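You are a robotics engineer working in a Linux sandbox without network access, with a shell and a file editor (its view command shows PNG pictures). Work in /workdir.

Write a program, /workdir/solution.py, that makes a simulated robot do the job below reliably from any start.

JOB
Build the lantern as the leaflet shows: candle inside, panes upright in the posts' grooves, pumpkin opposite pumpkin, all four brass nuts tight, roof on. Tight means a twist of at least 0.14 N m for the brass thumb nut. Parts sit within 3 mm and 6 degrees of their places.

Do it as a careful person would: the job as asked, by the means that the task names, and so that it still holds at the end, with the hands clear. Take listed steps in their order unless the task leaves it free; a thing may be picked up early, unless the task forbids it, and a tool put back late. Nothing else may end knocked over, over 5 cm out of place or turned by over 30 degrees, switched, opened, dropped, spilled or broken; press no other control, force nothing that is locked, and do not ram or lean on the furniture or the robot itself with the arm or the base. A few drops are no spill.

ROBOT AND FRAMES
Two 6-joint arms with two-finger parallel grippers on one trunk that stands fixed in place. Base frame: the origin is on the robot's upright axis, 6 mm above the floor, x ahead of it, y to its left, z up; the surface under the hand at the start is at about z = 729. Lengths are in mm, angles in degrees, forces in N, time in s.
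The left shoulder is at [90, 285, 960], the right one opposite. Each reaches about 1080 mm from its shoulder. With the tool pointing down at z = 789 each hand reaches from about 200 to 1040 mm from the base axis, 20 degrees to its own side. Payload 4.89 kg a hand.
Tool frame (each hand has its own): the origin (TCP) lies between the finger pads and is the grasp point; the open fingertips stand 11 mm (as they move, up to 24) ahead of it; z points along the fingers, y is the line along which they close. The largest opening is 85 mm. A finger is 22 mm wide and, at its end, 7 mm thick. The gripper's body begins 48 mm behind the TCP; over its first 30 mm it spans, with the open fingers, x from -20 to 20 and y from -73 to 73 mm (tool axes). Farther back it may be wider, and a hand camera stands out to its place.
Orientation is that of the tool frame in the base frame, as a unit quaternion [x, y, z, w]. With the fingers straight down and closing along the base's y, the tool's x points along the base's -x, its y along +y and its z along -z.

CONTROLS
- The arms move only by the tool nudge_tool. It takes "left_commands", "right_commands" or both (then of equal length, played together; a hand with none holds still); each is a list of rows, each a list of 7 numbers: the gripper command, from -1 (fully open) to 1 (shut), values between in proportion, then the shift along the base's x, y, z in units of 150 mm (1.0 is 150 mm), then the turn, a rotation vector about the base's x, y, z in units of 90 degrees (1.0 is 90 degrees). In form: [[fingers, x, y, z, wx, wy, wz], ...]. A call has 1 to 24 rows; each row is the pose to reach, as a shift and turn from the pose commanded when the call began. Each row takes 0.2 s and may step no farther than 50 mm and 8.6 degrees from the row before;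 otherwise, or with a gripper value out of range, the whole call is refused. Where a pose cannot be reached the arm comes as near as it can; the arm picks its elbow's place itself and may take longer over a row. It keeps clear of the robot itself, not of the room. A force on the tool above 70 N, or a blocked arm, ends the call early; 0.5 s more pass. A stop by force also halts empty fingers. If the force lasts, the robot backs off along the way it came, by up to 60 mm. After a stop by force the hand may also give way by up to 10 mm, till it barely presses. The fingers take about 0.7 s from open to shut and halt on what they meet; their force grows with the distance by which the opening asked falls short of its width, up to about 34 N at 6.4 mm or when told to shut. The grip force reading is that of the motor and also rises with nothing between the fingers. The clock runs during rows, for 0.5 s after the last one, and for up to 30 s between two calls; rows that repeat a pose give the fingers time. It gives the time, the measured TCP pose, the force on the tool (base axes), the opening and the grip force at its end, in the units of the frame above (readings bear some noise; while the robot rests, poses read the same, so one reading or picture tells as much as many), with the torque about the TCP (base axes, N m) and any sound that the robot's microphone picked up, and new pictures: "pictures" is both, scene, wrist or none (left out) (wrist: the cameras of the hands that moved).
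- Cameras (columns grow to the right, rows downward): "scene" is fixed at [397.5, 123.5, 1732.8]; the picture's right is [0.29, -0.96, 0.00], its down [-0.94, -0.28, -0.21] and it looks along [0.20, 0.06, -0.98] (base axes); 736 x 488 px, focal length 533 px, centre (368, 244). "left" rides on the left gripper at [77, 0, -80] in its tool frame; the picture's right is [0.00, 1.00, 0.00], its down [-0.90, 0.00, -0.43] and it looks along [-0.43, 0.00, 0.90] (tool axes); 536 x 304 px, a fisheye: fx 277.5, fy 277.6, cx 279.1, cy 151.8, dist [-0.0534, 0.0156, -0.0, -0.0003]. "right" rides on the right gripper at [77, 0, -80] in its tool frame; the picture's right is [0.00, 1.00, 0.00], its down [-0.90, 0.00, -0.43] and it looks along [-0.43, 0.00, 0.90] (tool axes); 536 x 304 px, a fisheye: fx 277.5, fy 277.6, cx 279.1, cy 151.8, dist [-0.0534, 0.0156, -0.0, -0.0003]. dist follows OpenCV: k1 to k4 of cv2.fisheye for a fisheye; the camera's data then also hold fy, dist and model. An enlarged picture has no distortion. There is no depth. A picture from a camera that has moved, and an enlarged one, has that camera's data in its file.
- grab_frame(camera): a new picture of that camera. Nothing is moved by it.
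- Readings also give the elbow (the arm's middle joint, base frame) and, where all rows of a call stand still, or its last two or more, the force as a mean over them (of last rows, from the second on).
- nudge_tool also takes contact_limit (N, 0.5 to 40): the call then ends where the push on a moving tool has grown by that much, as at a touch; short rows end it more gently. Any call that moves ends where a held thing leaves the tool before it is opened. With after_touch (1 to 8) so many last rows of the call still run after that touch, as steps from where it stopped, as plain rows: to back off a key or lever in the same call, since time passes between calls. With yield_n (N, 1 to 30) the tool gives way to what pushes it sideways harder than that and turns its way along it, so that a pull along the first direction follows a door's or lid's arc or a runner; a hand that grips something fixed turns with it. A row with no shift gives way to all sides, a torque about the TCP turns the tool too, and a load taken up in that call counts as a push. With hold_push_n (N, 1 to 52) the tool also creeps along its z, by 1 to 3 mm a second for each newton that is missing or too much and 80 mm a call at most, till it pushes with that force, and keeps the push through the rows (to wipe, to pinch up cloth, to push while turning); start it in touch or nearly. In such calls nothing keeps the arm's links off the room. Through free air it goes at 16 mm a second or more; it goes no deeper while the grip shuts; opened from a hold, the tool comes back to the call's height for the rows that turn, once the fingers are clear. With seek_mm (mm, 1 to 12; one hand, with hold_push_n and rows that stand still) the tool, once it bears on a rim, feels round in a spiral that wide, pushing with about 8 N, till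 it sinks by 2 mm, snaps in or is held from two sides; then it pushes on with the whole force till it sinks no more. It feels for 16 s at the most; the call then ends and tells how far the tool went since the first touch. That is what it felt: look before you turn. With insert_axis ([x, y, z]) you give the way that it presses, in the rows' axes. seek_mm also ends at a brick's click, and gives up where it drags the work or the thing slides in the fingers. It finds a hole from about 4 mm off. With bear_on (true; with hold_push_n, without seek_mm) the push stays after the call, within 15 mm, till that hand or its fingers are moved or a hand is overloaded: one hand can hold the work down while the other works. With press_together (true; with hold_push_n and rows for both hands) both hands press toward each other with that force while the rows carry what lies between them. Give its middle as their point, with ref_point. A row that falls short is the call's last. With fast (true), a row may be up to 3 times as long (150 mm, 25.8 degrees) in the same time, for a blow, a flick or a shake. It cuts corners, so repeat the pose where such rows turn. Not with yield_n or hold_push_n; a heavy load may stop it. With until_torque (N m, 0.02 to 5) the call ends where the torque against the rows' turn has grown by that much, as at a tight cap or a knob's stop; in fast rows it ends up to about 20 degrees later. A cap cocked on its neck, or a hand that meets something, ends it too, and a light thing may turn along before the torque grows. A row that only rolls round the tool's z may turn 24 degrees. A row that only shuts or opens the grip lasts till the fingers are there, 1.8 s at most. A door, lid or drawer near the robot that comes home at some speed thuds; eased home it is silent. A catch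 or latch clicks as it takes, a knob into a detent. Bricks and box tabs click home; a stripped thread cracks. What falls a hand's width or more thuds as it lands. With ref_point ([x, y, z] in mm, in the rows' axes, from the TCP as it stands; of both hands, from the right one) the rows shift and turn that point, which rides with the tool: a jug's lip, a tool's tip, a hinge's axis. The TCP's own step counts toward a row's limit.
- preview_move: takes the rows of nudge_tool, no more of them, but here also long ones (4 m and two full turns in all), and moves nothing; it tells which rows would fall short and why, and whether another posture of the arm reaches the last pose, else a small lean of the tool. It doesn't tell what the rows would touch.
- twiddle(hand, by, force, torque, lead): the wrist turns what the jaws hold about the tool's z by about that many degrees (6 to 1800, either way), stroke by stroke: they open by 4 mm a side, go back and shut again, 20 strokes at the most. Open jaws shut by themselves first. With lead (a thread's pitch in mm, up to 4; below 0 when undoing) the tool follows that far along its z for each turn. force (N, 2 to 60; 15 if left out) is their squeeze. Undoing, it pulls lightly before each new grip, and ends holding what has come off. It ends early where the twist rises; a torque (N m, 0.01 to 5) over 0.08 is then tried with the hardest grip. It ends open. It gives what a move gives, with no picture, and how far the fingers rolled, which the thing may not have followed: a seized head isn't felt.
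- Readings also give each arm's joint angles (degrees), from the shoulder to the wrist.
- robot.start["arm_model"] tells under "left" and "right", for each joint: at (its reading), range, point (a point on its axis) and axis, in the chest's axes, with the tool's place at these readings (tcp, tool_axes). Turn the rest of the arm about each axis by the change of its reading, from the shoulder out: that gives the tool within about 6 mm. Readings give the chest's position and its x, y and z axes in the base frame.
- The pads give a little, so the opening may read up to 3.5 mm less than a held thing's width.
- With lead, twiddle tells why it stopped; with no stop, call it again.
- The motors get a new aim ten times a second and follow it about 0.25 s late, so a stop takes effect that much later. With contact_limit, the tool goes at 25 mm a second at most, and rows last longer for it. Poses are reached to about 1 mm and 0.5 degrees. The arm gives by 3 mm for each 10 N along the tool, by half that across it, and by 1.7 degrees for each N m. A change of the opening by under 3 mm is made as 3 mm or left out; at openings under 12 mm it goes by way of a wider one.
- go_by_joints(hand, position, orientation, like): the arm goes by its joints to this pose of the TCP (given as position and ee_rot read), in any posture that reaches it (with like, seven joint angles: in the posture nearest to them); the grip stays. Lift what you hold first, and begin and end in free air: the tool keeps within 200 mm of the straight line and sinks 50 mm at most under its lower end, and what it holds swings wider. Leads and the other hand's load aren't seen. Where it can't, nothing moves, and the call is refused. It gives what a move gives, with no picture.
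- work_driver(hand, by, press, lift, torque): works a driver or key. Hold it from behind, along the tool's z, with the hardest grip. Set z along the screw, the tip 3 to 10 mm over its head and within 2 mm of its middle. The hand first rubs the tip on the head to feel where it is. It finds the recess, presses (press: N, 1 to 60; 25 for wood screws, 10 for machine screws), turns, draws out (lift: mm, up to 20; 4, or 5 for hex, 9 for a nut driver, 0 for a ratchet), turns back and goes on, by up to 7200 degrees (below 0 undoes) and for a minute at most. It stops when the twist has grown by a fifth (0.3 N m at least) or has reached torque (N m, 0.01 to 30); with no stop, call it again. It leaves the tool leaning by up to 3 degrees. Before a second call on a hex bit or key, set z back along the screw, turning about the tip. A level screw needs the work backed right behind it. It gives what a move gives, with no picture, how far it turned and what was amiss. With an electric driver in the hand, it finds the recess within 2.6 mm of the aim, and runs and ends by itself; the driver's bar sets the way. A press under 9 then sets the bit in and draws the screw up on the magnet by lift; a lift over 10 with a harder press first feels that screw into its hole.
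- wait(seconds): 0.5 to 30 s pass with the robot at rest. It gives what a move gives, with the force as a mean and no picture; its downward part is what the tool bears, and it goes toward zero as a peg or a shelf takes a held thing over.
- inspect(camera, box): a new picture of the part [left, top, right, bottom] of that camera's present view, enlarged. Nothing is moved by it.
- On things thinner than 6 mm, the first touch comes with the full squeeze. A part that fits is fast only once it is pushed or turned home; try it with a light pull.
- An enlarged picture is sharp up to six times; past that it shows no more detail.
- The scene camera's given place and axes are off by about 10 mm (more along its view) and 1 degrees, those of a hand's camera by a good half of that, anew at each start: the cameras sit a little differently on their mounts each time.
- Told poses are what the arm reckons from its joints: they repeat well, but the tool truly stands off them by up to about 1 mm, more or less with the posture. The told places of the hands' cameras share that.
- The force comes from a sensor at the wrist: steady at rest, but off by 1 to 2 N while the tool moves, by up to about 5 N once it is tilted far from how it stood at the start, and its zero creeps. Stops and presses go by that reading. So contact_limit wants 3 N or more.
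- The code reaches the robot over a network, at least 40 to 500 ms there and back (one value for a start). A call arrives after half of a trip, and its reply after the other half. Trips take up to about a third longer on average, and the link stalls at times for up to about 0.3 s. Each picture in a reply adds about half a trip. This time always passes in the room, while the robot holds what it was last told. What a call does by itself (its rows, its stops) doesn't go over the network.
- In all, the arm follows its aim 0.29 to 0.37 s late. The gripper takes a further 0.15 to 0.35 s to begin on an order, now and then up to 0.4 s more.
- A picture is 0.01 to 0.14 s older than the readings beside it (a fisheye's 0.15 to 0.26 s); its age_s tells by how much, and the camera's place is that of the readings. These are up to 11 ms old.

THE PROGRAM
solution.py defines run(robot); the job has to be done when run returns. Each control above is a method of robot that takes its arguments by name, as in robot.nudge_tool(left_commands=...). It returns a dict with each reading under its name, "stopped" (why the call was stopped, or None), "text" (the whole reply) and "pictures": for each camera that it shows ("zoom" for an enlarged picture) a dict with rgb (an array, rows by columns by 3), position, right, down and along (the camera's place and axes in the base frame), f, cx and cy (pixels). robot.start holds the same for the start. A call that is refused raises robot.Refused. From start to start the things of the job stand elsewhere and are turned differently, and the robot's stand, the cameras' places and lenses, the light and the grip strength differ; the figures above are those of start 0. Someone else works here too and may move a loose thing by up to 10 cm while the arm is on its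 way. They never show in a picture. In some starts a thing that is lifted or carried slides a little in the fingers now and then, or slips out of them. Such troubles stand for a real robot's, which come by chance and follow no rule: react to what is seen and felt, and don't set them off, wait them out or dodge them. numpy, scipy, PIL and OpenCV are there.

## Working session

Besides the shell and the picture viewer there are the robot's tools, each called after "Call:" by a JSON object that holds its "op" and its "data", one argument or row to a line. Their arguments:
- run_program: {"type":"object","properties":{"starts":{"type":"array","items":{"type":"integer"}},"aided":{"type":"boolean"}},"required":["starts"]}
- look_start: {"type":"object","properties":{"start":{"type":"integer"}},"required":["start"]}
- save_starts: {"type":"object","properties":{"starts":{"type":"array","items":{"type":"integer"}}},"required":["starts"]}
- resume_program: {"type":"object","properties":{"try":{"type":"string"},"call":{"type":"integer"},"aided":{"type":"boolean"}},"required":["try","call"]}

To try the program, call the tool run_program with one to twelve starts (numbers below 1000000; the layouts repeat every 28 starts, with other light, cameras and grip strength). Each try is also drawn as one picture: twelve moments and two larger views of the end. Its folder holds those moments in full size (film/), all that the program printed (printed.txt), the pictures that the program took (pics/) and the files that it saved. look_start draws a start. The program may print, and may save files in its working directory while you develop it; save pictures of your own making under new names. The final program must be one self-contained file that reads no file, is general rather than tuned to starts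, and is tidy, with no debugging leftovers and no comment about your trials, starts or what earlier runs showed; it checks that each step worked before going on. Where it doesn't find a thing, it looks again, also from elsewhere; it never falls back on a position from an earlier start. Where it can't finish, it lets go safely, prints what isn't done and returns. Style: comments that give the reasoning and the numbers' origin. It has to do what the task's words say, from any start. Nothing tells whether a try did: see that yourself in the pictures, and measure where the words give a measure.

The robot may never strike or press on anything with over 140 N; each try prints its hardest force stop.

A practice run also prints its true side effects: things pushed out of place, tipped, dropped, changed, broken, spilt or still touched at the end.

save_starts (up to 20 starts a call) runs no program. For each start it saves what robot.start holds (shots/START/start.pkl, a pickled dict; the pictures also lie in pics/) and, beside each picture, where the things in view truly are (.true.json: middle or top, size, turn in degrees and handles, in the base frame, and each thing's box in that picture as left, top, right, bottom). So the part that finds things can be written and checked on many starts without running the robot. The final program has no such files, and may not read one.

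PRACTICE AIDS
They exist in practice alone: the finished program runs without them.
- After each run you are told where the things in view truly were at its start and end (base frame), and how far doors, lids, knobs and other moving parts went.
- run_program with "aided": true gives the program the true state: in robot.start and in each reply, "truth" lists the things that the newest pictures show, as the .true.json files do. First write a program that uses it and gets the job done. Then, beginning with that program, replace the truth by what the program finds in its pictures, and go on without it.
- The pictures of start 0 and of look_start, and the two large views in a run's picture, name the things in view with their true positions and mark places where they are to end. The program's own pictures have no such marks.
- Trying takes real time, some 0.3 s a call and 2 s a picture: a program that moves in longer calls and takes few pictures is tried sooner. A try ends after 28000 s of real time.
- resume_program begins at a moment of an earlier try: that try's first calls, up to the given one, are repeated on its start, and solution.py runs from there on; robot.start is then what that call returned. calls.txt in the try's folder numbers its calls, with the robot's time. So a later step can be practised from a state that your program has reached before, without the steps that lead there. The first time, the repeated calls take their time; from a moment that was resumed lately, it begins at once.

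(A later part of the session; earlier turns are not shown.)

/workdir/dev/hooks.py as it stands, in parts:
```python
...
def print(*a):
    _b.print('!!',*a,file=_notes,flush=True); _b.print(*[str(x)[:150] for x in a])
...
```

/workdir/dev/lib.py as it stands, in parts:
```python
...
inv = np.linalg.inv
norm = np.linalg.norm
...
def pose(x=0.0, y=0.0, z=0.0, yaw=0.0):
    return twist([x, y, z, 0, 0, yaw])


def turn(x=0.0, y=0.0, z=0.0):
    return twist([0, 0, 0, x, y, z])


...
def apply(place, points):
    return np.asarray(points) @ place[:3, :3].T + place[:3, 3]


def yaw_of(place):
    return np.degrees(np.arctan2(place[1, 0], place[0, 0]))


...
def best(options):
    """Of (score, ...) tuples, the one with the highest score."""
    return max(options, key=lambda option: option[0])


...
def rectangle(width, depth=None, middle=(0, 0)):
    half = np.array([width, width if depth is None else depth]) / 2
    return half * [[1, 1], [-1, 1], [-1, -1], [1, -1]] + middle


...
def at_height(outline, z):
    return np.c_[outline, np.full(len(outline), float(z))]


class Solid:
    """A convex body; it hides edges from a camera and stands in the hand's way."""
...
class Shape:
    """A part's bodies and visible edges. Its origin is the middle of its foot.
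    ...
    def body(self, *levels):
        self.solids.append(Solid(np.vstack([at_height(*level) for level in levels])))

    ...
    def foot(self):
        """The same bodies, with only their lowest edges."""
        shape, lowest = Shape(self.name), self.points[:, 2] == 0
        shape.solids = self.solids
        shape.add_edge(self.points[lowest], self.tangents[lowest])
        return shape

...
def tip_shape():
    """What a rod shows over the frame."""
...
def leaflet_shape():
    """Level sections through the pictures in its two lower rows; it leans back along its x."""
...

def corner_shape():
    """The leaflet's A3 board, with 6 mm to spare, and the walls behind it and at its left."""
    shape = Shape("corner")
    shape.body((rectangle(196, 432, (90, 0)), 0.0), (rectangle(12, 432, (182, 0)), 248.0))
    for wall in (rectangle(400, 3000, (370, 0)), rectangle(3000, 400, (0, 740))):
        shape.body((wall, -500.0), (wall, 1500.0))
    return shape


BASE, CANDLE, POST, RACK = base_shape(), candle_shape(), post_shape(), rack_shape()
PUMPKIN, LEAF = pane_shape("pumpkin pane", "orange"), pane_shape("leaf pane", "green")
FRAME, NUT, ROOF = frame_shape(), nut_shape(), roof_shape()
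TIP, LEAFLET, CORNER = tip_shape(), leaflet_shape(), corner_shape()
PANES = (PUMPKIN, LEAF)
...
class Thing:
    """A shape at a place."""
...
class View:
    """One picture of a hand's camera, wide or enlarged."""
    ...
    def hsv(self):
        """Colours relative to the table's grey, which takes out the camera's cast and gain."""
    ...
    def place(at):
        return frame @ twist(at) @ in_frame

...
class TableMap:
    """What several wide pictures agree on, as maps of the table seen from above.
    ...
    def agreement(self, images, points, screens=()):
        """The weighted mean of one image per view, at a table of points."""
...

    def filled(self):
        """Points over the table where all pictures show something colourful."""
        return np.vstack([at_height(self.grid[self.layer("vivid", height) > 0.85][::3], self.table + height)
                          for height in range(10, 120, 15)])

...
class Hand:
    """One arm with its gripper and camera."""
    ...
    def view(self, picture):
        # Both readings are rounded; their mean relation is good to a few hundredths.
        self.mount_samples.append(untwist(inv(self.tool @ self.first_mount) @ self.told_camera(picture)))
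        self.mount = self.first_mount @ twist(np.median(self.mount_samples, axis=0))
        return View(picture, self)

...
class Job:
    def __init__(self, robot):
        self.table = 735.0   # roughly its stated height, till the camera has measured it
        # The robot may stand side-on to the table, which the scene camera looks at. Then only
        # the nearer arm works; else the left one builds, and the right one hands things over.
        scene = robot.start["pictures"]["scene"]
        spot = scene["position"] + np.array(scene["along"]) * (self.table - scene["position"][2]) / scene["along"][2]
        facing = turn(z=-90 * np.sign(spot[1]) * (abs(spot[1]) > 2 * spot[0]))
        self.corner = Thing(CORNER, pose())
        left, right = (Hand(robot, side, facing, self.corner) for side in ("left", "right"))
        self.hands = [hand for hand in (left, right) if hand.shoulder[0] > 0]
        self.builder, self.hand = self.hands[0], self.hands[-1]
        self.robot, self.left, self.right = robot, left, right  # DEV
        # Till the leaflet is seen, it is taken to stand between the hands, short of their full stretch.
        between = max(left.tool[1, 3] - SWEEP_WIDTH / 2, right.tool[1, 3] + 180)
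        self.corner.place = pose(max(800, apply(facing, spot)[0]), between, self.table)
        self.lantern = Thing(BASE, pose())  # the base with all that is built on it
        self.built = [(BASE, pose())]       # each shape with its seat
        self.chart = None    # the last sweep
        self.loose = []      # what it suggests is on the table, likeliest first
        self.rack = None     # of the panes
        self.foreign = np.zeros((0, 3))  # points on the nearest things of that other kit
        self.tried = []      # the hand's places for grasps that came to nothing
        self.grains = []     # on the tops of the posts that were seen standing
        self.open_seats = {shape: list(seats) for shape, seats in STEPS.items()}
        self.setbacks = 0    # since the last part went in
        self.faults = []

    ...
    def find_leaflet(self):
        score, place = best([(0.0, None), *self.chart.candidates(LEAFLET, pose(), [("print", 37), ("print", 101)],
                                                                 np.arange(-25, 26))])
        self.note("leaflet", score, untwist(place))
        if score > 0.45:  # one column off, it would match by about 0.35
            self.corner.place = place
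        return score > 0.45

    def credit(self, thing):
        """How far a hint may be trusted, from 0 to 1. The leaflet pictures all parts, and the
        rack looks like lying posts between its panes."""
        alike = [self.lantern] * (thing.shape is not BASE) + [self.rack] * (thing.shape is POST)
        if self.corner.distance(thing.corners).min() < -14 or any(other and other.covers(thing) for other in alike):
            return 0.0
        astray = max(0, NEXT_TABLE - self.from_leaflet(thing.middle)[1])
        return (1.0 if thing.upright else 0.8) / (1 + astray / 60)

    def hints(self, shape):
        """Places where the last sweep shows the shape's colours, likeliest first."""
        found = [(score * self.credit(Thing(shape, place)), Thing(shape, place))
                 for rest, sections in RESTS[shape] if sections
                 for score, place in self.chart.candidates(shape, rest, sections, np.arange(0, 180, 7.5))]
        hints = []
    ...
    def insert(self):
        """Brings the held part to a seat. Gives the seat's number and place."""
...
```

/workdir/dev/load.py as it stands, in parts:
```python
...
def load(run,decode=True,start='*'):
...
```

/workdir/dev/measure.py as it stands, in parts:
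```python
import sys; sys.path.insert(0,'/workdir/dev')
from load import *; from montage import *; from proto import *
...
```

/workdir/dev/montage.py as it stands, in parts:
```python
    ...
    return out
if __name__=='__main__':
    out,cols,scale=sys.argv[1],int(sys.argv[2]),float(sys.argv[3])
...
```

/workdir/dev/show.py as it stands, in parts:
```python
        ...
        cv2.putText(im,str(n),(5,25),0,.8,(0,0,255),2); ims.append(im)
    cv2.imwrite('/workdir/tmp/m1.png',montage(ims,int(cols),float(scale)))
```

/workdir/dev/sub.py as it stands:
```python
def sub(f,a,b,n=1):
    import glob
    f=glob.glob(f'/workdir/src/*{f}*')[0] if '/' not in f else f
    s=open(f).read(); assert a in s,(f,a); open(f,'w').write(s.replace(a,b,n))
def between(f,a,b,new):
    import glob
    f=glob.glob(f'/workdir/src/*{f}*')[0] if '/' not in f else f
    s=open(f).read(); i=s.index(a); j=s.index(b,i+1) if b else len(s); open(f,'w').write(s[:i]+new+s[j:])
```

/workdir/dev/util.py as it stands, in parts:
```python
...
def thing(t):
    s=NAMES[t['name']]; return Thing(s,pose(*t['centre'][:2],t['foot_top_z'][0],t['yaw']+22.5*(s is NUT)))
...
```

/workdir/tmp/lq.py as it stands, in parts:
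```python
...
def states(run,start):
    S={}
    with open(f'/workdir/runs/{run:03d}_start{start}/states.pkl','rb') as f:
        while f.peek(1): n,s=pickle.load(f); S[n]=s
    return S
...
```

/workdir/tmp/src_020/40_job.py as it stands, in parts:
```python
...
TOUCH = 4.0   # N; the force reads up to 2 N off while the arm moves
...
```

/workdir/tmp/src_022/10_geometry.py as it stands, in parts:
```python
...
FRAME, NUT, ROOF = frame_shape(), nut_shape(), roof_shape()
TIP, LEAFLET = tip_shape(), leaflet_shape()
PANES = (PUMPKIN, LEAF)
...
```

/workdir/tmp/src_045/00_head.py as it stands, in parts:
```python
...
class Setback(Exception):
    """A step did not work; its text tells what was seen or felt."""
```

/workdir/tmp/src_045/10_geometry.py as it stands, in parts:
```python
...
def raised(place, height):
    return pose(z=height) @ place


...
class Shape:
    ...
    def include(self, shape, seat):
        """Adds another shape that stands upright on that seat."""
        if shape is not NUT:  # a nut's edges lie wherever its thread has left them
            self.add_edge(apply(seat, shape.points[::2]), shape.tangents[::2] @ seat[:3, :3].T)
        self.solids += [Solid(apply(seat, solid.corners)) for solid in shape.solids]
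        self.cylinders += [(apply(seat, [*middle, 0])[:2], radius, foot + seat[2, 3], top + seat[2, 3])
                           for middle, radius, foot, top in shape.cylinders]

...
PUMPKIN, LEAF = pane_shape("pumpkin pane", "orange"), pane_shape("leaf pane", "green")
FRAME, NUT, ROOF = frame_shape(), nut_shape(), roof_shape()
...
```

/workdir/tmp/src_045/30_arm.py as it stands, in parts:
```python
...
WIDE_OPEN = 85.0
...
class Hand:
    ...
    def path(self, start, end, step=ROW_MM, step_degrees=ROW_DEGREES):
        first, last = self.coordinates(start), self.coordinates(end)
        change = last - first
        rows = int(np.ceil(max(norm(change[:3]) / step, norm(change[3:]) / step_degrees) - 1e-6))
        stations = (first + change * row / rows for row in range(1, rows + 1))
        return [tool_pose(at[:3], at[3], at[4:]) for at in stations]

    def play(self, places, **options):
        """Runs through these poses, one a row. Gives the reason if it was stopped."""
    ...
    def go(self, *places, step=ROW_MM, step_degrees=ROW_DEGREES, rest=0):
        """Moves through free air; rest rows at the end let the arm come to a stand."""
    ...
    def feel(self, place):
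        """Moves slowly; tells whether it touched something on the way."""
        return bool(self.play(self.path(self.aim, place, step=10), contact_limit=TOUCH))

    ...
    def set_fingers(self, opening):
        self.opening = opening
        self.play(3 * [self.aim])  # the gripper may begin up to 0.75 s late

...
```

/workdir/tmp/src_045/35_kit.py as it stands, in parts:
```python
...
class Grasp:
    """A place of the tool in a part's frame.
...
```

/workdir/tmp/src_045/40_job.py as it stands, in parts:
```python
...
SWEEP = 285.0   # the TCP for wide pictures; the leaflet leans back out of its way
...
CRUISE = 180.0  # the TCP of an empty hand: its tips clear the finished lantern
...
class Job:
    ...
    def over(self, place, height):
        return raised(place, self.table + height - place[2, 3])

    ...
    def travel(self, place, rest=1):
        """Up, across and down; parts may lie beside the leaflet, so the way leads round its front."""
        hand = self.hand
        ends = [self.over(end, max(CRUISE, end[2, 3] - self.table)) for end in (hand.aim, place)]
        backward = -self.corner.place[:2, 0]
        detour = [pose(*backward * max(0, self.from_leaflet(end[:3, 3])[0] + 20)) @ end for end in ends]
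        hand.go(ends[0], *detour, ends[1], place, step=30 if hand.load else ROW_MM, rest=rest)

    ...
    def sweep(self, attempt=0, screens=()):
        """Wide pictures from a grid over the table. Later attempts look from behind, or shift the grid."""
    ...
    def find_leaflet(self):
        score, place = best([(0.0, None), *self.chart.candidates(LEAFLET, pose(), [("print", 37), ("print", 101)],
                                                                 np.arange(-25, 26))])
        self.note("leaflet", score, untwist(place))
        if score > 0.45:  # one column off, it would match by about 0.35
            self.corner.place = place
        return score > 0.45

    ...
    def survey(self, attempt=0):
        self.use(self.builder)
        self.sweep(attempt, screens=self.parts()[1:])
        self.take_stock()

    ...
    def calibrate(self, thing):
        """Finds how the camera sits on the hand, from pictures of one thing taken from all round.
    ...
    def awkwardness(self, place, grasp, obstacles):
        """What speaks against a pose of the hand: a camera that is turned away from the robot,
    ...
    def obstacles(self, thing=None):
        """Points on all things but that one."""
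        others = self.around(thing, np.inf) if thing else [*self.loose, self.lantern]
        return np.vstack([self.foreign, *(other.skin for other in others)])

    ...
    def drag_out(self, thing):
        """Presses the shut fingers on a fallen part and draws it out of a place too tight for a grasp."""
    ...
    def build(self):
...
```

View /workdir/runs/045_start532/film.png

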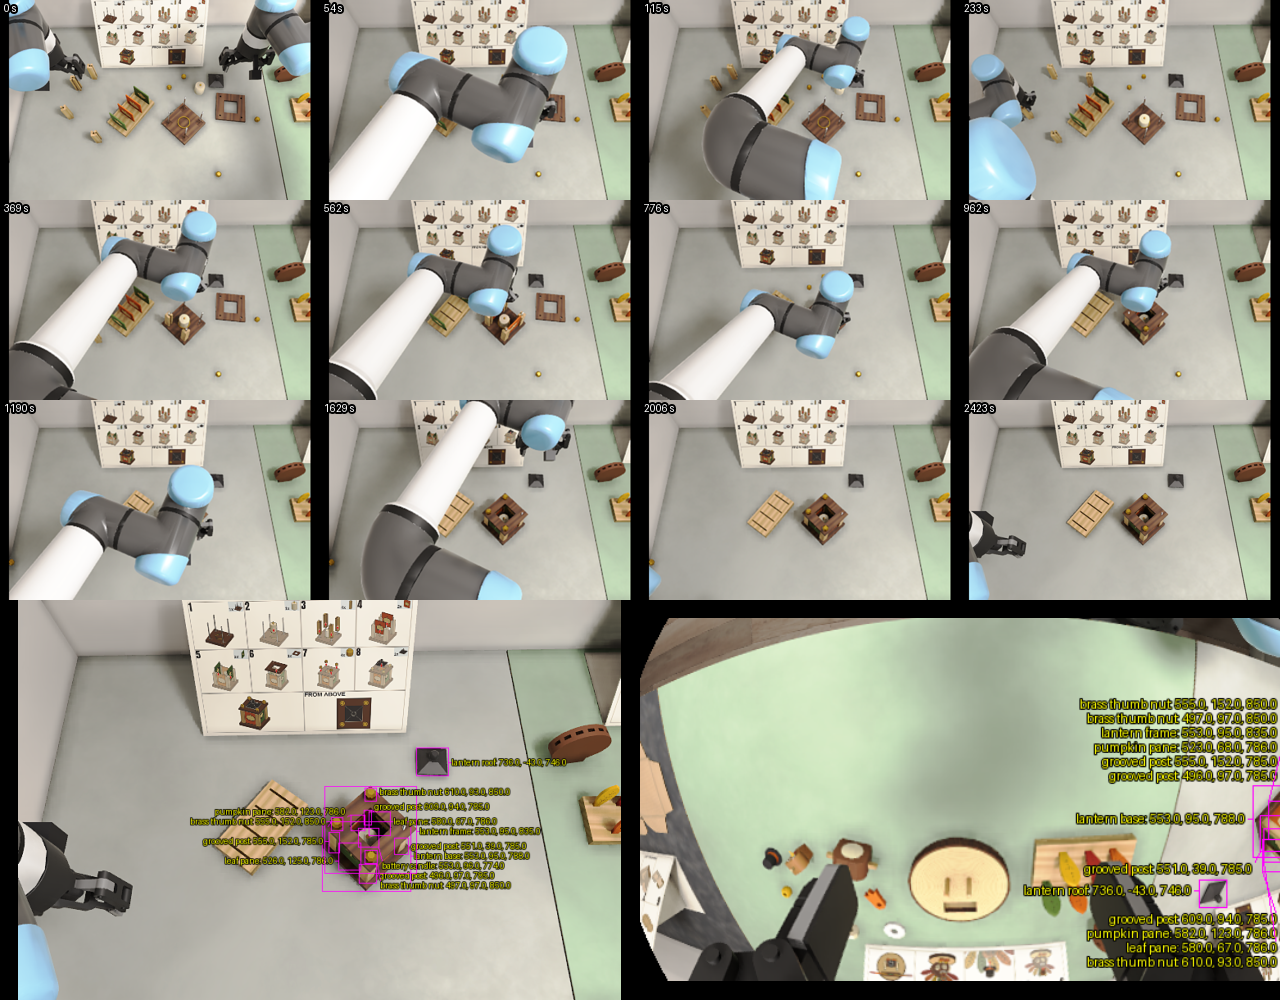

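```bash
cd /workdir && awk '$2>1150 && $2<1420' runs/045_start532/calls.txt | awk '{k=$4; for(i=5;i<=NF&&i<9;i++)k=k" "$i; if(k!=p){printf "%s@%d:%s ", $1,$2,substr(k,1,5)}; p=k}' | fold -w 200 | head -12; echo; python3 - <<'E'
import glob,json,os,numpy as np
d='runs/045_start532'
Z=sorted(glob.glob(d+'/pics/*.json'),key=lambda f:int(os.path.basename(f).split('_')[0]))
k=0
for f in Z:
    n=int(os.path.basename(f).split('_')[0]); j=json.load(open(f)); j=j.get('camera') if isinstance(j.get('camera'),dict) else j
    if n>600 and 'zoom' in f and k<16: k+=1; print(os.path.basename(f),np.round(j['position']),np.round(j.get('along',j.get('looks along',0)),2))
E
```

```text
586@1150:nudge 588@1152:inspe 590@1155:nudge 591@1155:inspe 592@1159:nudge 594@1165:inspe 595@1167:nudge 606@1185:grab_ 607@1188:nudge 608@1188:grab_ 609@1190:nudge 610@1190:grab_ 611@1192:nudge 612@1
192:grab_ 613@1194:nudge 614@1195:grab_ 615@1197:nudge 616@1197:grab_ 617@1199:nudge 618@1199:grab_ 619@1201:nudge 620@1201:grab_ 621@1204:nudge 622@1204:grab_ 623@1206:nudge 624@1206:grab_ 625@1208:n
udge 626@1208:grab_ 627@1210:nudge 628@1211:grab_ 629@1220:nudge 630@1220:inspe 631@1223:nudge 632@1223:inspe 633@1226:nudge 636@1232:grab_ 637@1234:nudge 638@1234:grab_ 639@1236:nudge 640@1236:grab_ 
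641@1238:nudge 642@1238:grab_ 643@1240:nudge 644@1240:grab_ 645@1242:nudge 646@1243:grab_ 647@1245:nudge 648@1245:grab_ 649@1247:nudge 650@1247:grab_ 651@1249:nudge 652@1249:grab_ 653@1251:nudge 654@1
251:grab_ 655@1253:nudge 656@1253:grab_ 657@1255:nudge 658@1255:grab_ 659@1257:nudge 660@1257:grab_ 661@1259:nudge 662@1260:grab_ 663@1261:nudge 664@1262:grab_ 665@1273:nudge 667@1274:inspe 668@1277:n
udge 669@1278:inspe 670@1279:nudge 673@1283:grab_ 674@1285:nudge 675@1285:grab_ 676@1288:nudge 677@1288:grab_ 678@1290:nudge 679@1290:grab_ 680@1292:nudge 681@1292:grab_ 682@1294:nudge 683@1295:grab_ 
684@1297:nudge 685@1297:grab_ 686@1299:nudge 687@1299:grab_ 688@1301:nudge 689@1301:grab_ 690@1304:nudge 691@1304:grab_ 692@1306:nudge 693@1306:grab_ 694@1308:nudge 695@1308:grab_ 696@1318:nudge 697@1
318:inspe 698@1321:nudge 699@1321:inspe 700@1323:nudge 703@1327:grab_ 704@1329:nudge 705@1329:grab_ 706@1331:nudge 707@1331:grab_ 708@1333:nudge 709@1333:grab_ 710@1335:nudge 711@1335:grab_ 712@1337:n
udge 713@1337:grab_ 714@1339:nudge 715@1340:grab_ 716@1342:nudge 717@1342:grab_ 718@1344:nudge 719@1344:grab_ 720@1346:nudge 721@1346:grab_ 722@1348:nudge 723@1348:grab_ 724@1350:nudge 725@1350:grab_ 
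726@1352:nudge 727@1352:grab_ 728@1354:nudge 729@1354:grab_ 730@1356:nudge 731@1357:grab_ 732@1367:nudge 733@1367:inspe 734@1370:nudge 735@1370:inspe 736@1372:nudge 737@1372:inspe 738@1374:nudge 739@1
374:inspe 740@1393:nudge 746@1404:grab_ 747@1406:nudge 748@1406:grab_ 749@1408:nudge 750@1408:grab_ 751@1411:nudge 752@1411:grab_ 753@1413:nudge 754@1413:grab_ 755@1415:nudge 756@1415:grab_ 757@1417:n
udge 758@1418:grab_ 
603_zoom.json [477. 153. 989.] [ 0.43 -0.01 -0.9 ]
604_zoom.json [477. 153. 989.] [ 0.43 -0.01 -0.9 ]
645_zoom.json [ 435.   93. 1026.] [ 0.43  0.01 -0.9 ]
646_zoom.json [ 435.   93. 1026.] [ 0.43  0.   -0.9 ]
648_zoom.json [ 248.  -20. 1026.] [ 0.43  0.01 -0.9 ]
651_zoom.json [295.   4. 861.] [ 0.41 -0.13 -0.9 ]
688_zoom.json [ 312.  652. 1025.] [ 0.43 -0.   -0.9 ]
690_zoom.json [ 351.  651. 1025.] [ 0.44  0.03 -0.9 ]
726_zoom.json [ 314.  653. 1025.] [ 0.43  0.01 -0.9 ]
728_zoom.json [ 357.  650. 1025.] [ 0.43  0.   -0.9 ]
756_zoom.json [ 313.  651. 1024.] [ 0.43  0.   -0.9 ]
759_zoom.json [ 352.  651. 1025.] [ 0.44  0.03 -0.9 ]
793_zoom.json [ 310.  651. 1025.] [ 0.43  0.01 -0.9 ]
795_zoom.json [ 350.  650. 1026.] [ 0.43  0.03 -0.9 ]
797_zoom.json [ 418.  633. 1025.] [ 0.43  0.01 -0.9 ]
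799_zoom.json [ 309.  596. 1025.] [ 0.43  0.01 -0.9 ]
```

```bash
cd /workdir
cat > tmp/walls.py <<'E'
import sys,pickle,glob,os; sys.path.insert(0,'/workdir/dev')
from lib import *
def sweeps():
    if os.path.exists('tmp/wall_index.pkl'): idx=pickle.load(open('tmp/wall_index.pkl','rb'))
    else:
        idx={}
        for f in sorted(glob.glob('runs/0[34]*/states.pkl'),reverse=True):
            s=int(f.split('start')[1].split('/')[0])
            try: n,st=pickle.load(open(f,'rb'))
            except Exception: continue
            if 'corner' in st and isinstance(st['views'],list) and 'facing' in st['hands']['left']: idx.setdefault(s,f)
        pickle.dump(idx,open('tmp/wall_index.pkl','wb'))
    for s in sorted(idx,key=lambda s:(s%28,s)):
        n,st=pickle.load(open(idx[s],'rb')); V=[]
        for p,side in st['views']:
            h=Hand.__new__(Hand); h.__dict__.update(st['hands'][side]); h.load=None
            v=View(dict(p,rgb=cv2.imdecode(p['rgb'],1)),h); v.opening=85; V.append(v)
        yield s,st,V
if __name__=='__main__':
    tiles=[];seen=set()
    for s,st,V in sweeps():
        if s%28 in seen: continue
        seen.add(s%28); ch=TableMap(V,st['table'])
        g=np.moveaxis(np.mgrid[260:-620:-2.5,760:360:-2.5,0:1],0,-1)[:,:,0]; P=apply(st['corner'],g); P[...,2]=st['table']
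        im=np.dstack([ch.agreement([v.picture['rgb'][...,c].astype(np.float32) for v in V],P) for c in (2,1,0)]).clip(0,255).astype(np.uint8).copy()
        im[::8,88]=(0,0,255); cv2.putText(im,f'{s%28}',(120,20),0,.6,(255,0,0),2); tiles.append(im)
    print(sorted(set(range(28))-seen)); tiles+=[tiles[0]*0]*(-len(tiles)%10)
    cv2.imwrite('tmp/m1.png',np.vstack([np.hstack(tiles[i:i+10]) for i in range(0,len(tiles),10)]))
E
cat src/*.py > dev/lib.py; python3 tmp/walls.py
```

```text
[8, 10, 12]
```

View /workdir/tmp/m1.png

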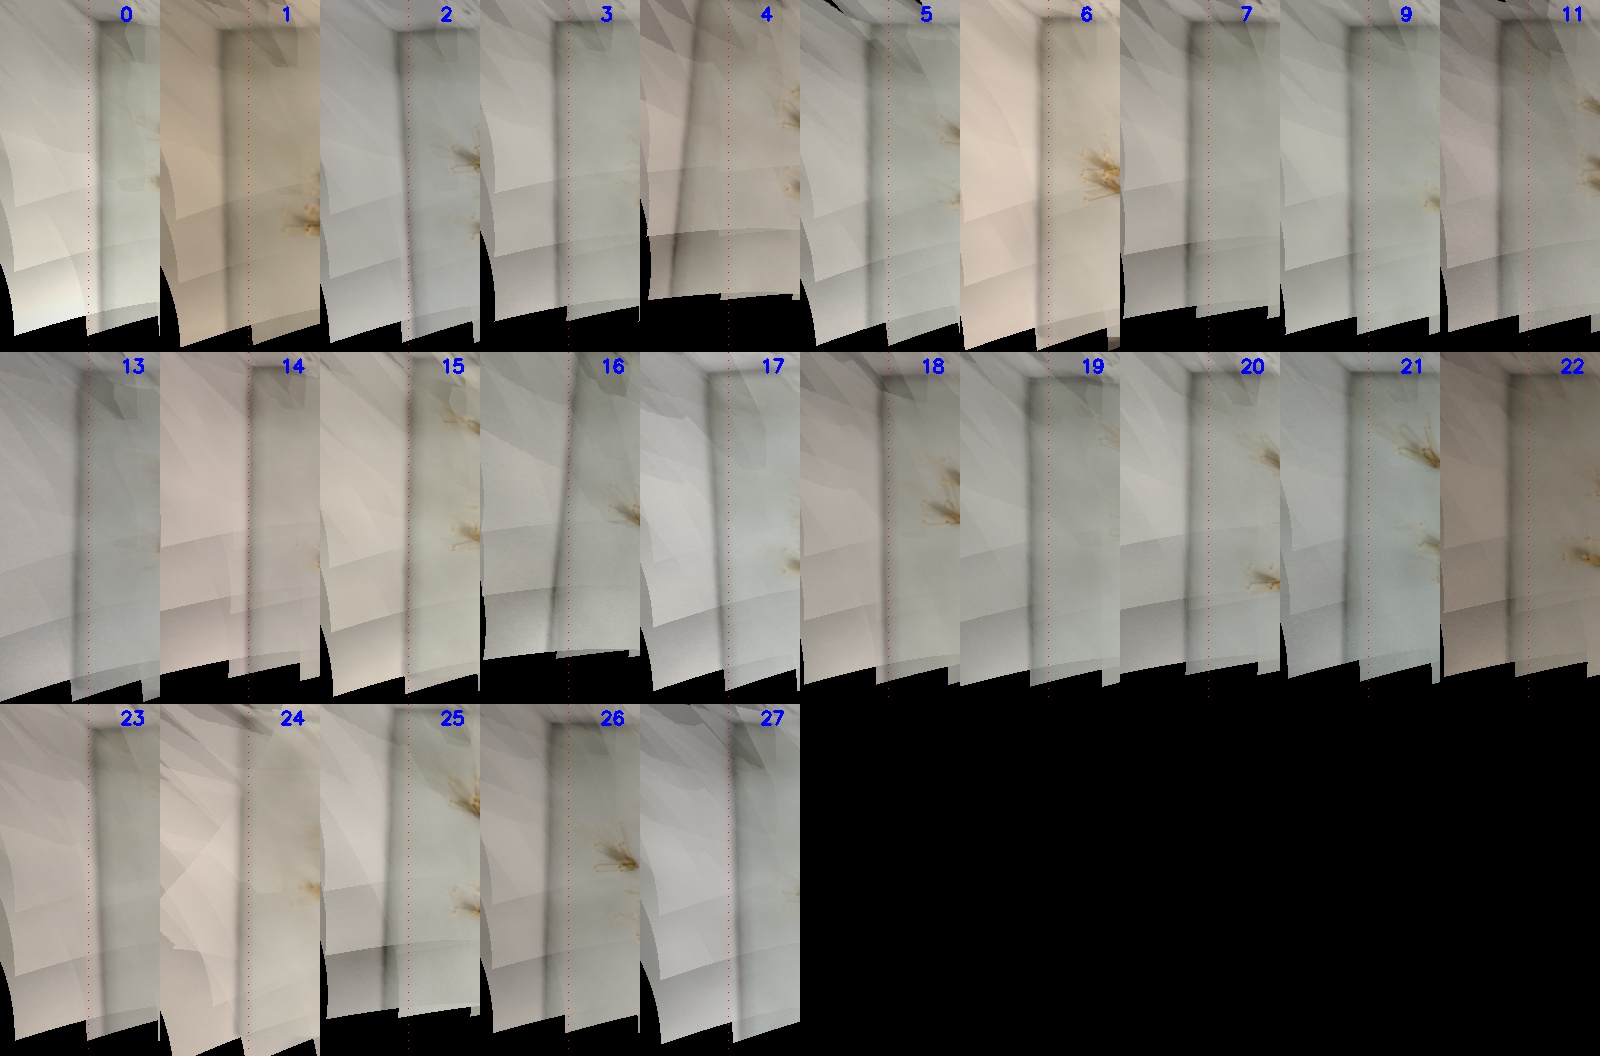

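```bash
cd /workdir && PYTHONPATH=dev python3 - <<'E'
from sub import sub,between
between('10_','def corner_shape():','BASE, CANDLE, POST, RACK =','''def corner_shape(walls):
    """The leaflet's A3 board, with 6 mm to spare, and the walls, each given as a place on its foot with
    x into it. The fingertips may come within 3 mm of them, the rest of the arm within 15."""
    shape = Shape("corner")
    shape.body((rectangle(196, 432, (90, 0)), 0.0), (rectangle(12, 432, (182, 0)), 248.0))
    levels = [at_height(rectangle(400, 3000, (200 - spare, 0)), z) for spare, z in ((-9, -60), (15, 60), (15, 1500))]
    shape.solids += [Solid(apply(wall, np.vstack(levels))) for wall in walls]
    return shape


''')
sub('10_','TIP, LEAFLET, CORNER = tip_shape(), leaflet_shape(), corner_shape()','TIP, LEAFLET = tip_shape(), leaflet_shape()')
sub('25_','''    def filled(self):''','''    def shade(self, lines):
        """By what share each of these rows of points is darker than what lies round it."""
        images = [1 - view.hsv[..., 2] / np.maximum(view.surroundings, 0.1) for view in self.views]
        return np.median(self.agreement(images, np.array(lines)), axis=1)

    def filled(self):''')
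sub('40_','''        self.corner = Thing(CORNER, pose())
''','''        self.walls = [turn(z=90) @ pose(490), pose(185)]  # from the leaflet; on the near side, till they are seen
        self.corner = Thing(corner_shape(self.walls), pose())
''')
sub('40_','''            self.corner.place = place
        return score > 0.45
''','''            self.corner.place = place
            self.find_walls()

    def find_walls(self):
        """A wall shades its own foot. The one behind the leaflet is looked for to the left of it."""
        def look(number, yaws, gaps, stretch):
            walls = [turn(z=yaw) @ pose(gap) for yaw in yaws for gap in gaps]
            line = np.outer(np.linspace(*stretch, 40), [0, 1, 0])
            shade, wall = best(zip(self.chart.shade([apply(self.corner.place @ wall, line) for wall in walls]), walls))
            self.note("wall", shade, norm(wall[:2, 3]), yaw_of(wall))
            if shade > 0.04:
                self.walls[number] = wall

        look(0, np.arange(80, 100, 0.5), range(450, 720, 2), (-100, 450))
        look(1, [yaw_of(self.walls[0]) - 90], range(170, 250, 2), (300, 450))
        self.corner.shape = corner_shape(self.walls)
''')
E
grep -n "find_leaflet\|CORNER" src/*.py | cut -c1-100; cat src/*.py > dev/lib.py; cat > tmp/walls2.py <<'E'
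import sys; sys.path.insert(0,'/workdir/tmp')
from walls import *
out={}
for s,st,V in sweeps():
    j=Job.__new__(Job); j.walls=[turn(z=90)@pose(490),pose(185)]; j.corner=Thing(None,st['corner']); j.chart=TableMap(V,st['table']); L=[]
    j.note=lambda *a:L.append(a[1:]); j.find_walls()
    W=[j.corner.place@w for w in j.walls]; d=[-apply(inv(w),[600,300,0])[0] for w in W]
    out.setdefault(s%28,[]).append(f'{L[0][0]:.2f} {d[0]:.0f} {yaw_of(W[0]):.1f}/{L[1][0]:.2f} {L[1][1]:.0f} {d[1]:.0f}')
for k,v in out.items(): print(k,' | '.join(v[:3]))
E
time python3 tmp/walls2.py
```

```text
src/40_job.py:134:    def find_leaflet(self):
src/40_job.py:208:            self.find_leaflet()
src/40_job.py:256:        self.find_leaflet()
0 0.20 423 90.5/0.16 202 406
1 0.18 392 89.5/0.15 198 392
2 0.19 450 91.5/0.21 212 409 | 0.18 449 91.0/0.18 210 406
3 0.21 518 94.5/0.18 210 414
4 0.21 526 94.5/0.14 216 391
5 0.19 360 87.5/0.14 192 405
6 0.18 327 87.0/0.14 200 397 | 0.19 328 87.5/0.16 208 401
7 0.20 508 95.0/0.20 194 429 | 0.20 508 95.0/0.20 196 429
9 0.19 425 92.5/0.18 196 384 | 0.21 427 92.5/0.22 200 387
11 0.20 400 92.0/0.16 206 390
13 0.20 429 86.5/0.12 200 415 | 0.21 431 86.0/0.15 192 407
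14 0.19 473 93.0/0.12 214 420
15 0.20 413 88.5/0.20 232 429 | 0.19 414 88.5/0.20 232 428
16 0.21 513 93.0/0.19 230 424
17 0.19 470 91.0/0.14 238 412
18 0.19 494 93.0/0.15 210 395
19 0.21 469 91.5/0.16 190 401
20 0.20 499 94.0/0.19 190 394
21 0.20 491 90.0/0.25 192 377
22 0.20 493 94.0/0.21 202 404
23 0.18 490 92.5/0.15 216 413
24 0.14 741 83.5/0.09 222 862 | 0.13 742 83.0/0.00 194 826 | 0.16 749 82.5/0.10 214 850
25 0.19 487 95.0/0.17 228 425
26 0.20 402 90.5/0.20 194 407
27 0.20 359 89.5/0.10 222 382
real	0m15.116s
user	0m15.017s
sys	0m0.705s
```

```bash
cd /workdir && PYTHONPATH=dev python3 - <<'E'
from sub import sub,between
sub('40_','            if shade > 0.04:\n','            if shade > 0.08:  # half of what a wall gives\n')
sub('30_','''        self.source = None             # where it can be put back
''','''        self.source = None             # where it can be put back
        self.knocks = 0                # how often it has run into something
''')
sub('30_','''        if stopped:
            raise Setback(f"the {self.side} hand''','''        if stopped:
            self.knocks += "blocked" in stopped or "force" in stopped
            raise Setback(f"the {self.side} hand''')
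sub('40_','''            if done():
                return True
        return False
''','''            # An arm that knocks twice has met something that the pictures don't show, and would again.
            if done() or self.hand.knocks > 1:
                break
        return done()
''')
sub('40_','''    def pick(self, thing, grasp):''','''    def draw_from(self, wall, thing):
        """Feels for a part that has rolled against a wall, pinches it by its near side and draws it away."""
        hand, spot = self.hand, pose(*thing.middle, yaw_of(wall))
        corners = apply(inv(spot), thing.corners)
        low, high = corners.min(axis=0), corners.max(axis=0)
        # A lean of 30 degrees just keeps the hand's body off the wall.
        grasp = Grasp(pose(), min(high[1] - low[1], 70), (0, (low[1] + high[1]) / 2, 0), -low[2] - 1.5, 0, -30)
        start, end, clear = (spot @ pose(x) @ grasp.place for x in (low[0] - 25, 2, -110))
        hand.opening = grasp.opening
        if np.isfinite(self.awkwardness(start, grasp, self.obstacles(thing))):
            self.travel(self.over(start, CRUISE), rest=0)
            if not hand.feel(start):
                if hand.play(hand.path(start, end, step=1), contact_limit=TOUCH):
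                    hand.go(pose(*-2 * spot[:2, 0]) @ hand.aim)
                self.note("  at wall", apply(inv(spot), (hand.tool @ inv(grasp.place))[:3, 3]), hand.force)
                hand.set_fingers(0)
                self.note("  pinched", hand.width, hand.force)
                hand.play(hand.path(hand.aim, raised(clear, 1), step=5), contact_limit=3 * TOUCH)
                self.note("  drawn", hand.width, hand.force, hand.reading["stopped"])

    def pick(self, thing, grasp):''')
sub('40_','''            if not thing.upright:
                self.drag_out(thing)
''','''            walls = [self.corner.place @ wall for wall in self.walls]
            nearness, wall = best((apply(inv(wall), thing.corners)[:, 0].max(), wall) for wall in walls)
            if nearness > -60:  # too near for a hand that points straight down
                self.draw_from(wall, thing)
            elif not thing.upright:
                self.drag_out(thing)
''')
E
sed -n '597,608p' runs/045_start532/calls.txt | cut -c1-110; sed -n '/def let_go/,/WIDE_OPEN$/p' src/40_job.py
cat > tmp/res532.py <<'E'
def run(robot):
    s0=_pickle.load(open('/workdir/tmp/start532.pkl','rb')); now=robot.start
    robot.start=s0; job=Job(Rec(robot))
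    for h in job.hands: h.reading=now; h.aim=h.tool
    job.hand=job.builder; job.hand.set_fingers(WIDE_OPEN); job.table=726.; job.corner.place[2,3]=726
    job.lantern.place=pose(553,95,725.5,-47)
    for shape in (CANDLE,POST,PUMPKIN,LEAF,FRAME,NUT):
        for seat in list(job.open_seats[shape]):
            if shape is NUT and norm((job.lantern.place@seat)[:2,3]-(551,39))<10: continue
            job.built.append((shape,seat)); job.open_seats[shape][:]=[s for s in job.open_seats[shape] if s is not seat]
    job.lantern.shape=Shape('lantern',period=90)
    for part in job.built: job.lantern.shape.include(*part)
    job.travel(job.over(job.hand.aim,SWEEP)); job.calibrate(job.lantern); job.table=job.lantern.place[2,3]
    job.sweep(); job.find_leaflet(); job.survey(); job.setbacks=1; job.prepare=lambda:None; job.build()
E
ls shots 2>/dev/null | head -3; sed -n '/def calibrate/,/calibrated = True/p' src/40_job.py | grep -n "BASE.middle"
```

```text
597 1170.2 s nudge_tool
598 1172.1 s nudge_tool
599 1173.9 s nudge_tool
600 1175.8 s nudge_tool
601 1177.7 s nudge_tool
602 1179.4 s nudge_tool
603 1181.2 s nudge_tool
604 1182.3 s nudge_tool
605 1185.7 s nudge_tool
606 1185.9 s grab_frame
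607 1188.0 s nudge_tool
608 1188.2 s grab_frame
    def let_go(self):
        hand = self.hand
        hand.set_fingers(min(WIDE_OPEN, hand.width + 11) if hand.opening == 0 else hand.opening)
        hand.load = None
        hand.go(self.over(hand.aim, max(CRUISE + 20, hand.aim[2, 3] - self.table)), step=20)
        hand.opening = WIDE_OPEN
0
1
10
13:            tool[:3, 3] = thing.place[:3, 3] + BASE.middle - apply(tool @ hand.mount, [-aside, 0, distance])
```

Call:
{"op": "save_starts", "data": {
  "starts": [532]
}}

```text
shots/532: start.pkl, pics/000_scene.true.json, pics/000_right.true.json, pics/000_left.true.json
```

```bash
cd /workdir && ls && ls tmp | head -80 && ls shots/532 && cat tmp/res532.py && cat dev/build.sh && wc -l src/*
```

```text
__pycache__
dev
pics
runs
shots
solution.py
src
start0
tmp
a.py
a0.txt
a1.png
a1.txt
a2.png
a3.png
anyq.py
anyq.txt
anyq2.py
b.py
c.py
checks.py
cols.pkl
cols.py
cols2.py
cols3.py
d.py
dr.py
drops.py
e.py
e1.py
e2.py
e3.py
e4.py
e5.py
edit1.py
edit2.py
exp.py
exp_nut.py
f.py
foot.py
full.py
grain.py
grain2.py
guides.py
hintcheck.py
hintq.py
hints.py
induce.py
induce2.py
induce3.py
induce4.py
keepout.py
ld.py
ld2.py
ld3.py
leaf.py
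leaf2.py
leaflets.pkl
loads.pkl
loads.py
lowtest.py
lq.py
m1.png
m2.png
mc.py
movebase.py
moved.py
nutang.py
o1.txt
o2.txt
odd.py
odd2.py
p1.py
p2.py
p3.py
pic.py
plans.py
plantest.py
postdrops.py
posthook.py
posts
ptilt.py
quick.py
regr.py
replay_posts.py
res.py
res532.py
rim.pkl
rim.py
pics
start.pkl
def run(robot):
    s0=_pickle.load(open('/workdir/tmp/start532.pkl','rb')); now=robot.start
    robot.start=s0; job=Job(Rec(robot))
    for h in job.hands: h.reading=now; h.aim=h.tool
    job.hand=job.builder; job.hand.set_fingers(WIDE_OPEN); job.table=726.; job.corner.place[2,3]=726
    job.lantern.place=pose(553,95,725.5,-47)
    for shape in (CANDLE,POST,PUMPKIN,LEAF,FRAME,NUT):
        for seat in list(job.open_seats[shape]):
            if shape is NUT and norm((job.lantern.place@seat)[:2,3]-(551,39))<10: continue
            job.built.append((shape,seat)); job.open_seats[shape][:]=[s for s in job.open_seats[shape] if s is not seat]
    job.lantern.shape=Shape('lantern',period=90)
    for part in job.built: job.lantern.shape.include(*part)
    job.travel(job.over(job.hand.aim,SWEEP)); job.calibrate(job.lantern); job.table=job.lantern.place[2,3]
    job.sweep(); job.find_leaflet(); job.survey(); job.setbacks=1; job.prepare=lambda:None; job.build()
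#!/bin/bash
# usage: build.sh [extra files]  -> solution.py ; lib.py is the plain library
cd /workdir; cat src/*.py > dev/lib.py; cat src/*.py "$@" > solution.py; python3 -m py_compile solution.py
    25 src/00_head.py
   412 src/10_geometry.py
   173 src/20_view.py
   281 src/25_fit.py
   226 src/30_arm.py
   160 src/35_kit.py
   883 src/40_job.py
  2160 total
```

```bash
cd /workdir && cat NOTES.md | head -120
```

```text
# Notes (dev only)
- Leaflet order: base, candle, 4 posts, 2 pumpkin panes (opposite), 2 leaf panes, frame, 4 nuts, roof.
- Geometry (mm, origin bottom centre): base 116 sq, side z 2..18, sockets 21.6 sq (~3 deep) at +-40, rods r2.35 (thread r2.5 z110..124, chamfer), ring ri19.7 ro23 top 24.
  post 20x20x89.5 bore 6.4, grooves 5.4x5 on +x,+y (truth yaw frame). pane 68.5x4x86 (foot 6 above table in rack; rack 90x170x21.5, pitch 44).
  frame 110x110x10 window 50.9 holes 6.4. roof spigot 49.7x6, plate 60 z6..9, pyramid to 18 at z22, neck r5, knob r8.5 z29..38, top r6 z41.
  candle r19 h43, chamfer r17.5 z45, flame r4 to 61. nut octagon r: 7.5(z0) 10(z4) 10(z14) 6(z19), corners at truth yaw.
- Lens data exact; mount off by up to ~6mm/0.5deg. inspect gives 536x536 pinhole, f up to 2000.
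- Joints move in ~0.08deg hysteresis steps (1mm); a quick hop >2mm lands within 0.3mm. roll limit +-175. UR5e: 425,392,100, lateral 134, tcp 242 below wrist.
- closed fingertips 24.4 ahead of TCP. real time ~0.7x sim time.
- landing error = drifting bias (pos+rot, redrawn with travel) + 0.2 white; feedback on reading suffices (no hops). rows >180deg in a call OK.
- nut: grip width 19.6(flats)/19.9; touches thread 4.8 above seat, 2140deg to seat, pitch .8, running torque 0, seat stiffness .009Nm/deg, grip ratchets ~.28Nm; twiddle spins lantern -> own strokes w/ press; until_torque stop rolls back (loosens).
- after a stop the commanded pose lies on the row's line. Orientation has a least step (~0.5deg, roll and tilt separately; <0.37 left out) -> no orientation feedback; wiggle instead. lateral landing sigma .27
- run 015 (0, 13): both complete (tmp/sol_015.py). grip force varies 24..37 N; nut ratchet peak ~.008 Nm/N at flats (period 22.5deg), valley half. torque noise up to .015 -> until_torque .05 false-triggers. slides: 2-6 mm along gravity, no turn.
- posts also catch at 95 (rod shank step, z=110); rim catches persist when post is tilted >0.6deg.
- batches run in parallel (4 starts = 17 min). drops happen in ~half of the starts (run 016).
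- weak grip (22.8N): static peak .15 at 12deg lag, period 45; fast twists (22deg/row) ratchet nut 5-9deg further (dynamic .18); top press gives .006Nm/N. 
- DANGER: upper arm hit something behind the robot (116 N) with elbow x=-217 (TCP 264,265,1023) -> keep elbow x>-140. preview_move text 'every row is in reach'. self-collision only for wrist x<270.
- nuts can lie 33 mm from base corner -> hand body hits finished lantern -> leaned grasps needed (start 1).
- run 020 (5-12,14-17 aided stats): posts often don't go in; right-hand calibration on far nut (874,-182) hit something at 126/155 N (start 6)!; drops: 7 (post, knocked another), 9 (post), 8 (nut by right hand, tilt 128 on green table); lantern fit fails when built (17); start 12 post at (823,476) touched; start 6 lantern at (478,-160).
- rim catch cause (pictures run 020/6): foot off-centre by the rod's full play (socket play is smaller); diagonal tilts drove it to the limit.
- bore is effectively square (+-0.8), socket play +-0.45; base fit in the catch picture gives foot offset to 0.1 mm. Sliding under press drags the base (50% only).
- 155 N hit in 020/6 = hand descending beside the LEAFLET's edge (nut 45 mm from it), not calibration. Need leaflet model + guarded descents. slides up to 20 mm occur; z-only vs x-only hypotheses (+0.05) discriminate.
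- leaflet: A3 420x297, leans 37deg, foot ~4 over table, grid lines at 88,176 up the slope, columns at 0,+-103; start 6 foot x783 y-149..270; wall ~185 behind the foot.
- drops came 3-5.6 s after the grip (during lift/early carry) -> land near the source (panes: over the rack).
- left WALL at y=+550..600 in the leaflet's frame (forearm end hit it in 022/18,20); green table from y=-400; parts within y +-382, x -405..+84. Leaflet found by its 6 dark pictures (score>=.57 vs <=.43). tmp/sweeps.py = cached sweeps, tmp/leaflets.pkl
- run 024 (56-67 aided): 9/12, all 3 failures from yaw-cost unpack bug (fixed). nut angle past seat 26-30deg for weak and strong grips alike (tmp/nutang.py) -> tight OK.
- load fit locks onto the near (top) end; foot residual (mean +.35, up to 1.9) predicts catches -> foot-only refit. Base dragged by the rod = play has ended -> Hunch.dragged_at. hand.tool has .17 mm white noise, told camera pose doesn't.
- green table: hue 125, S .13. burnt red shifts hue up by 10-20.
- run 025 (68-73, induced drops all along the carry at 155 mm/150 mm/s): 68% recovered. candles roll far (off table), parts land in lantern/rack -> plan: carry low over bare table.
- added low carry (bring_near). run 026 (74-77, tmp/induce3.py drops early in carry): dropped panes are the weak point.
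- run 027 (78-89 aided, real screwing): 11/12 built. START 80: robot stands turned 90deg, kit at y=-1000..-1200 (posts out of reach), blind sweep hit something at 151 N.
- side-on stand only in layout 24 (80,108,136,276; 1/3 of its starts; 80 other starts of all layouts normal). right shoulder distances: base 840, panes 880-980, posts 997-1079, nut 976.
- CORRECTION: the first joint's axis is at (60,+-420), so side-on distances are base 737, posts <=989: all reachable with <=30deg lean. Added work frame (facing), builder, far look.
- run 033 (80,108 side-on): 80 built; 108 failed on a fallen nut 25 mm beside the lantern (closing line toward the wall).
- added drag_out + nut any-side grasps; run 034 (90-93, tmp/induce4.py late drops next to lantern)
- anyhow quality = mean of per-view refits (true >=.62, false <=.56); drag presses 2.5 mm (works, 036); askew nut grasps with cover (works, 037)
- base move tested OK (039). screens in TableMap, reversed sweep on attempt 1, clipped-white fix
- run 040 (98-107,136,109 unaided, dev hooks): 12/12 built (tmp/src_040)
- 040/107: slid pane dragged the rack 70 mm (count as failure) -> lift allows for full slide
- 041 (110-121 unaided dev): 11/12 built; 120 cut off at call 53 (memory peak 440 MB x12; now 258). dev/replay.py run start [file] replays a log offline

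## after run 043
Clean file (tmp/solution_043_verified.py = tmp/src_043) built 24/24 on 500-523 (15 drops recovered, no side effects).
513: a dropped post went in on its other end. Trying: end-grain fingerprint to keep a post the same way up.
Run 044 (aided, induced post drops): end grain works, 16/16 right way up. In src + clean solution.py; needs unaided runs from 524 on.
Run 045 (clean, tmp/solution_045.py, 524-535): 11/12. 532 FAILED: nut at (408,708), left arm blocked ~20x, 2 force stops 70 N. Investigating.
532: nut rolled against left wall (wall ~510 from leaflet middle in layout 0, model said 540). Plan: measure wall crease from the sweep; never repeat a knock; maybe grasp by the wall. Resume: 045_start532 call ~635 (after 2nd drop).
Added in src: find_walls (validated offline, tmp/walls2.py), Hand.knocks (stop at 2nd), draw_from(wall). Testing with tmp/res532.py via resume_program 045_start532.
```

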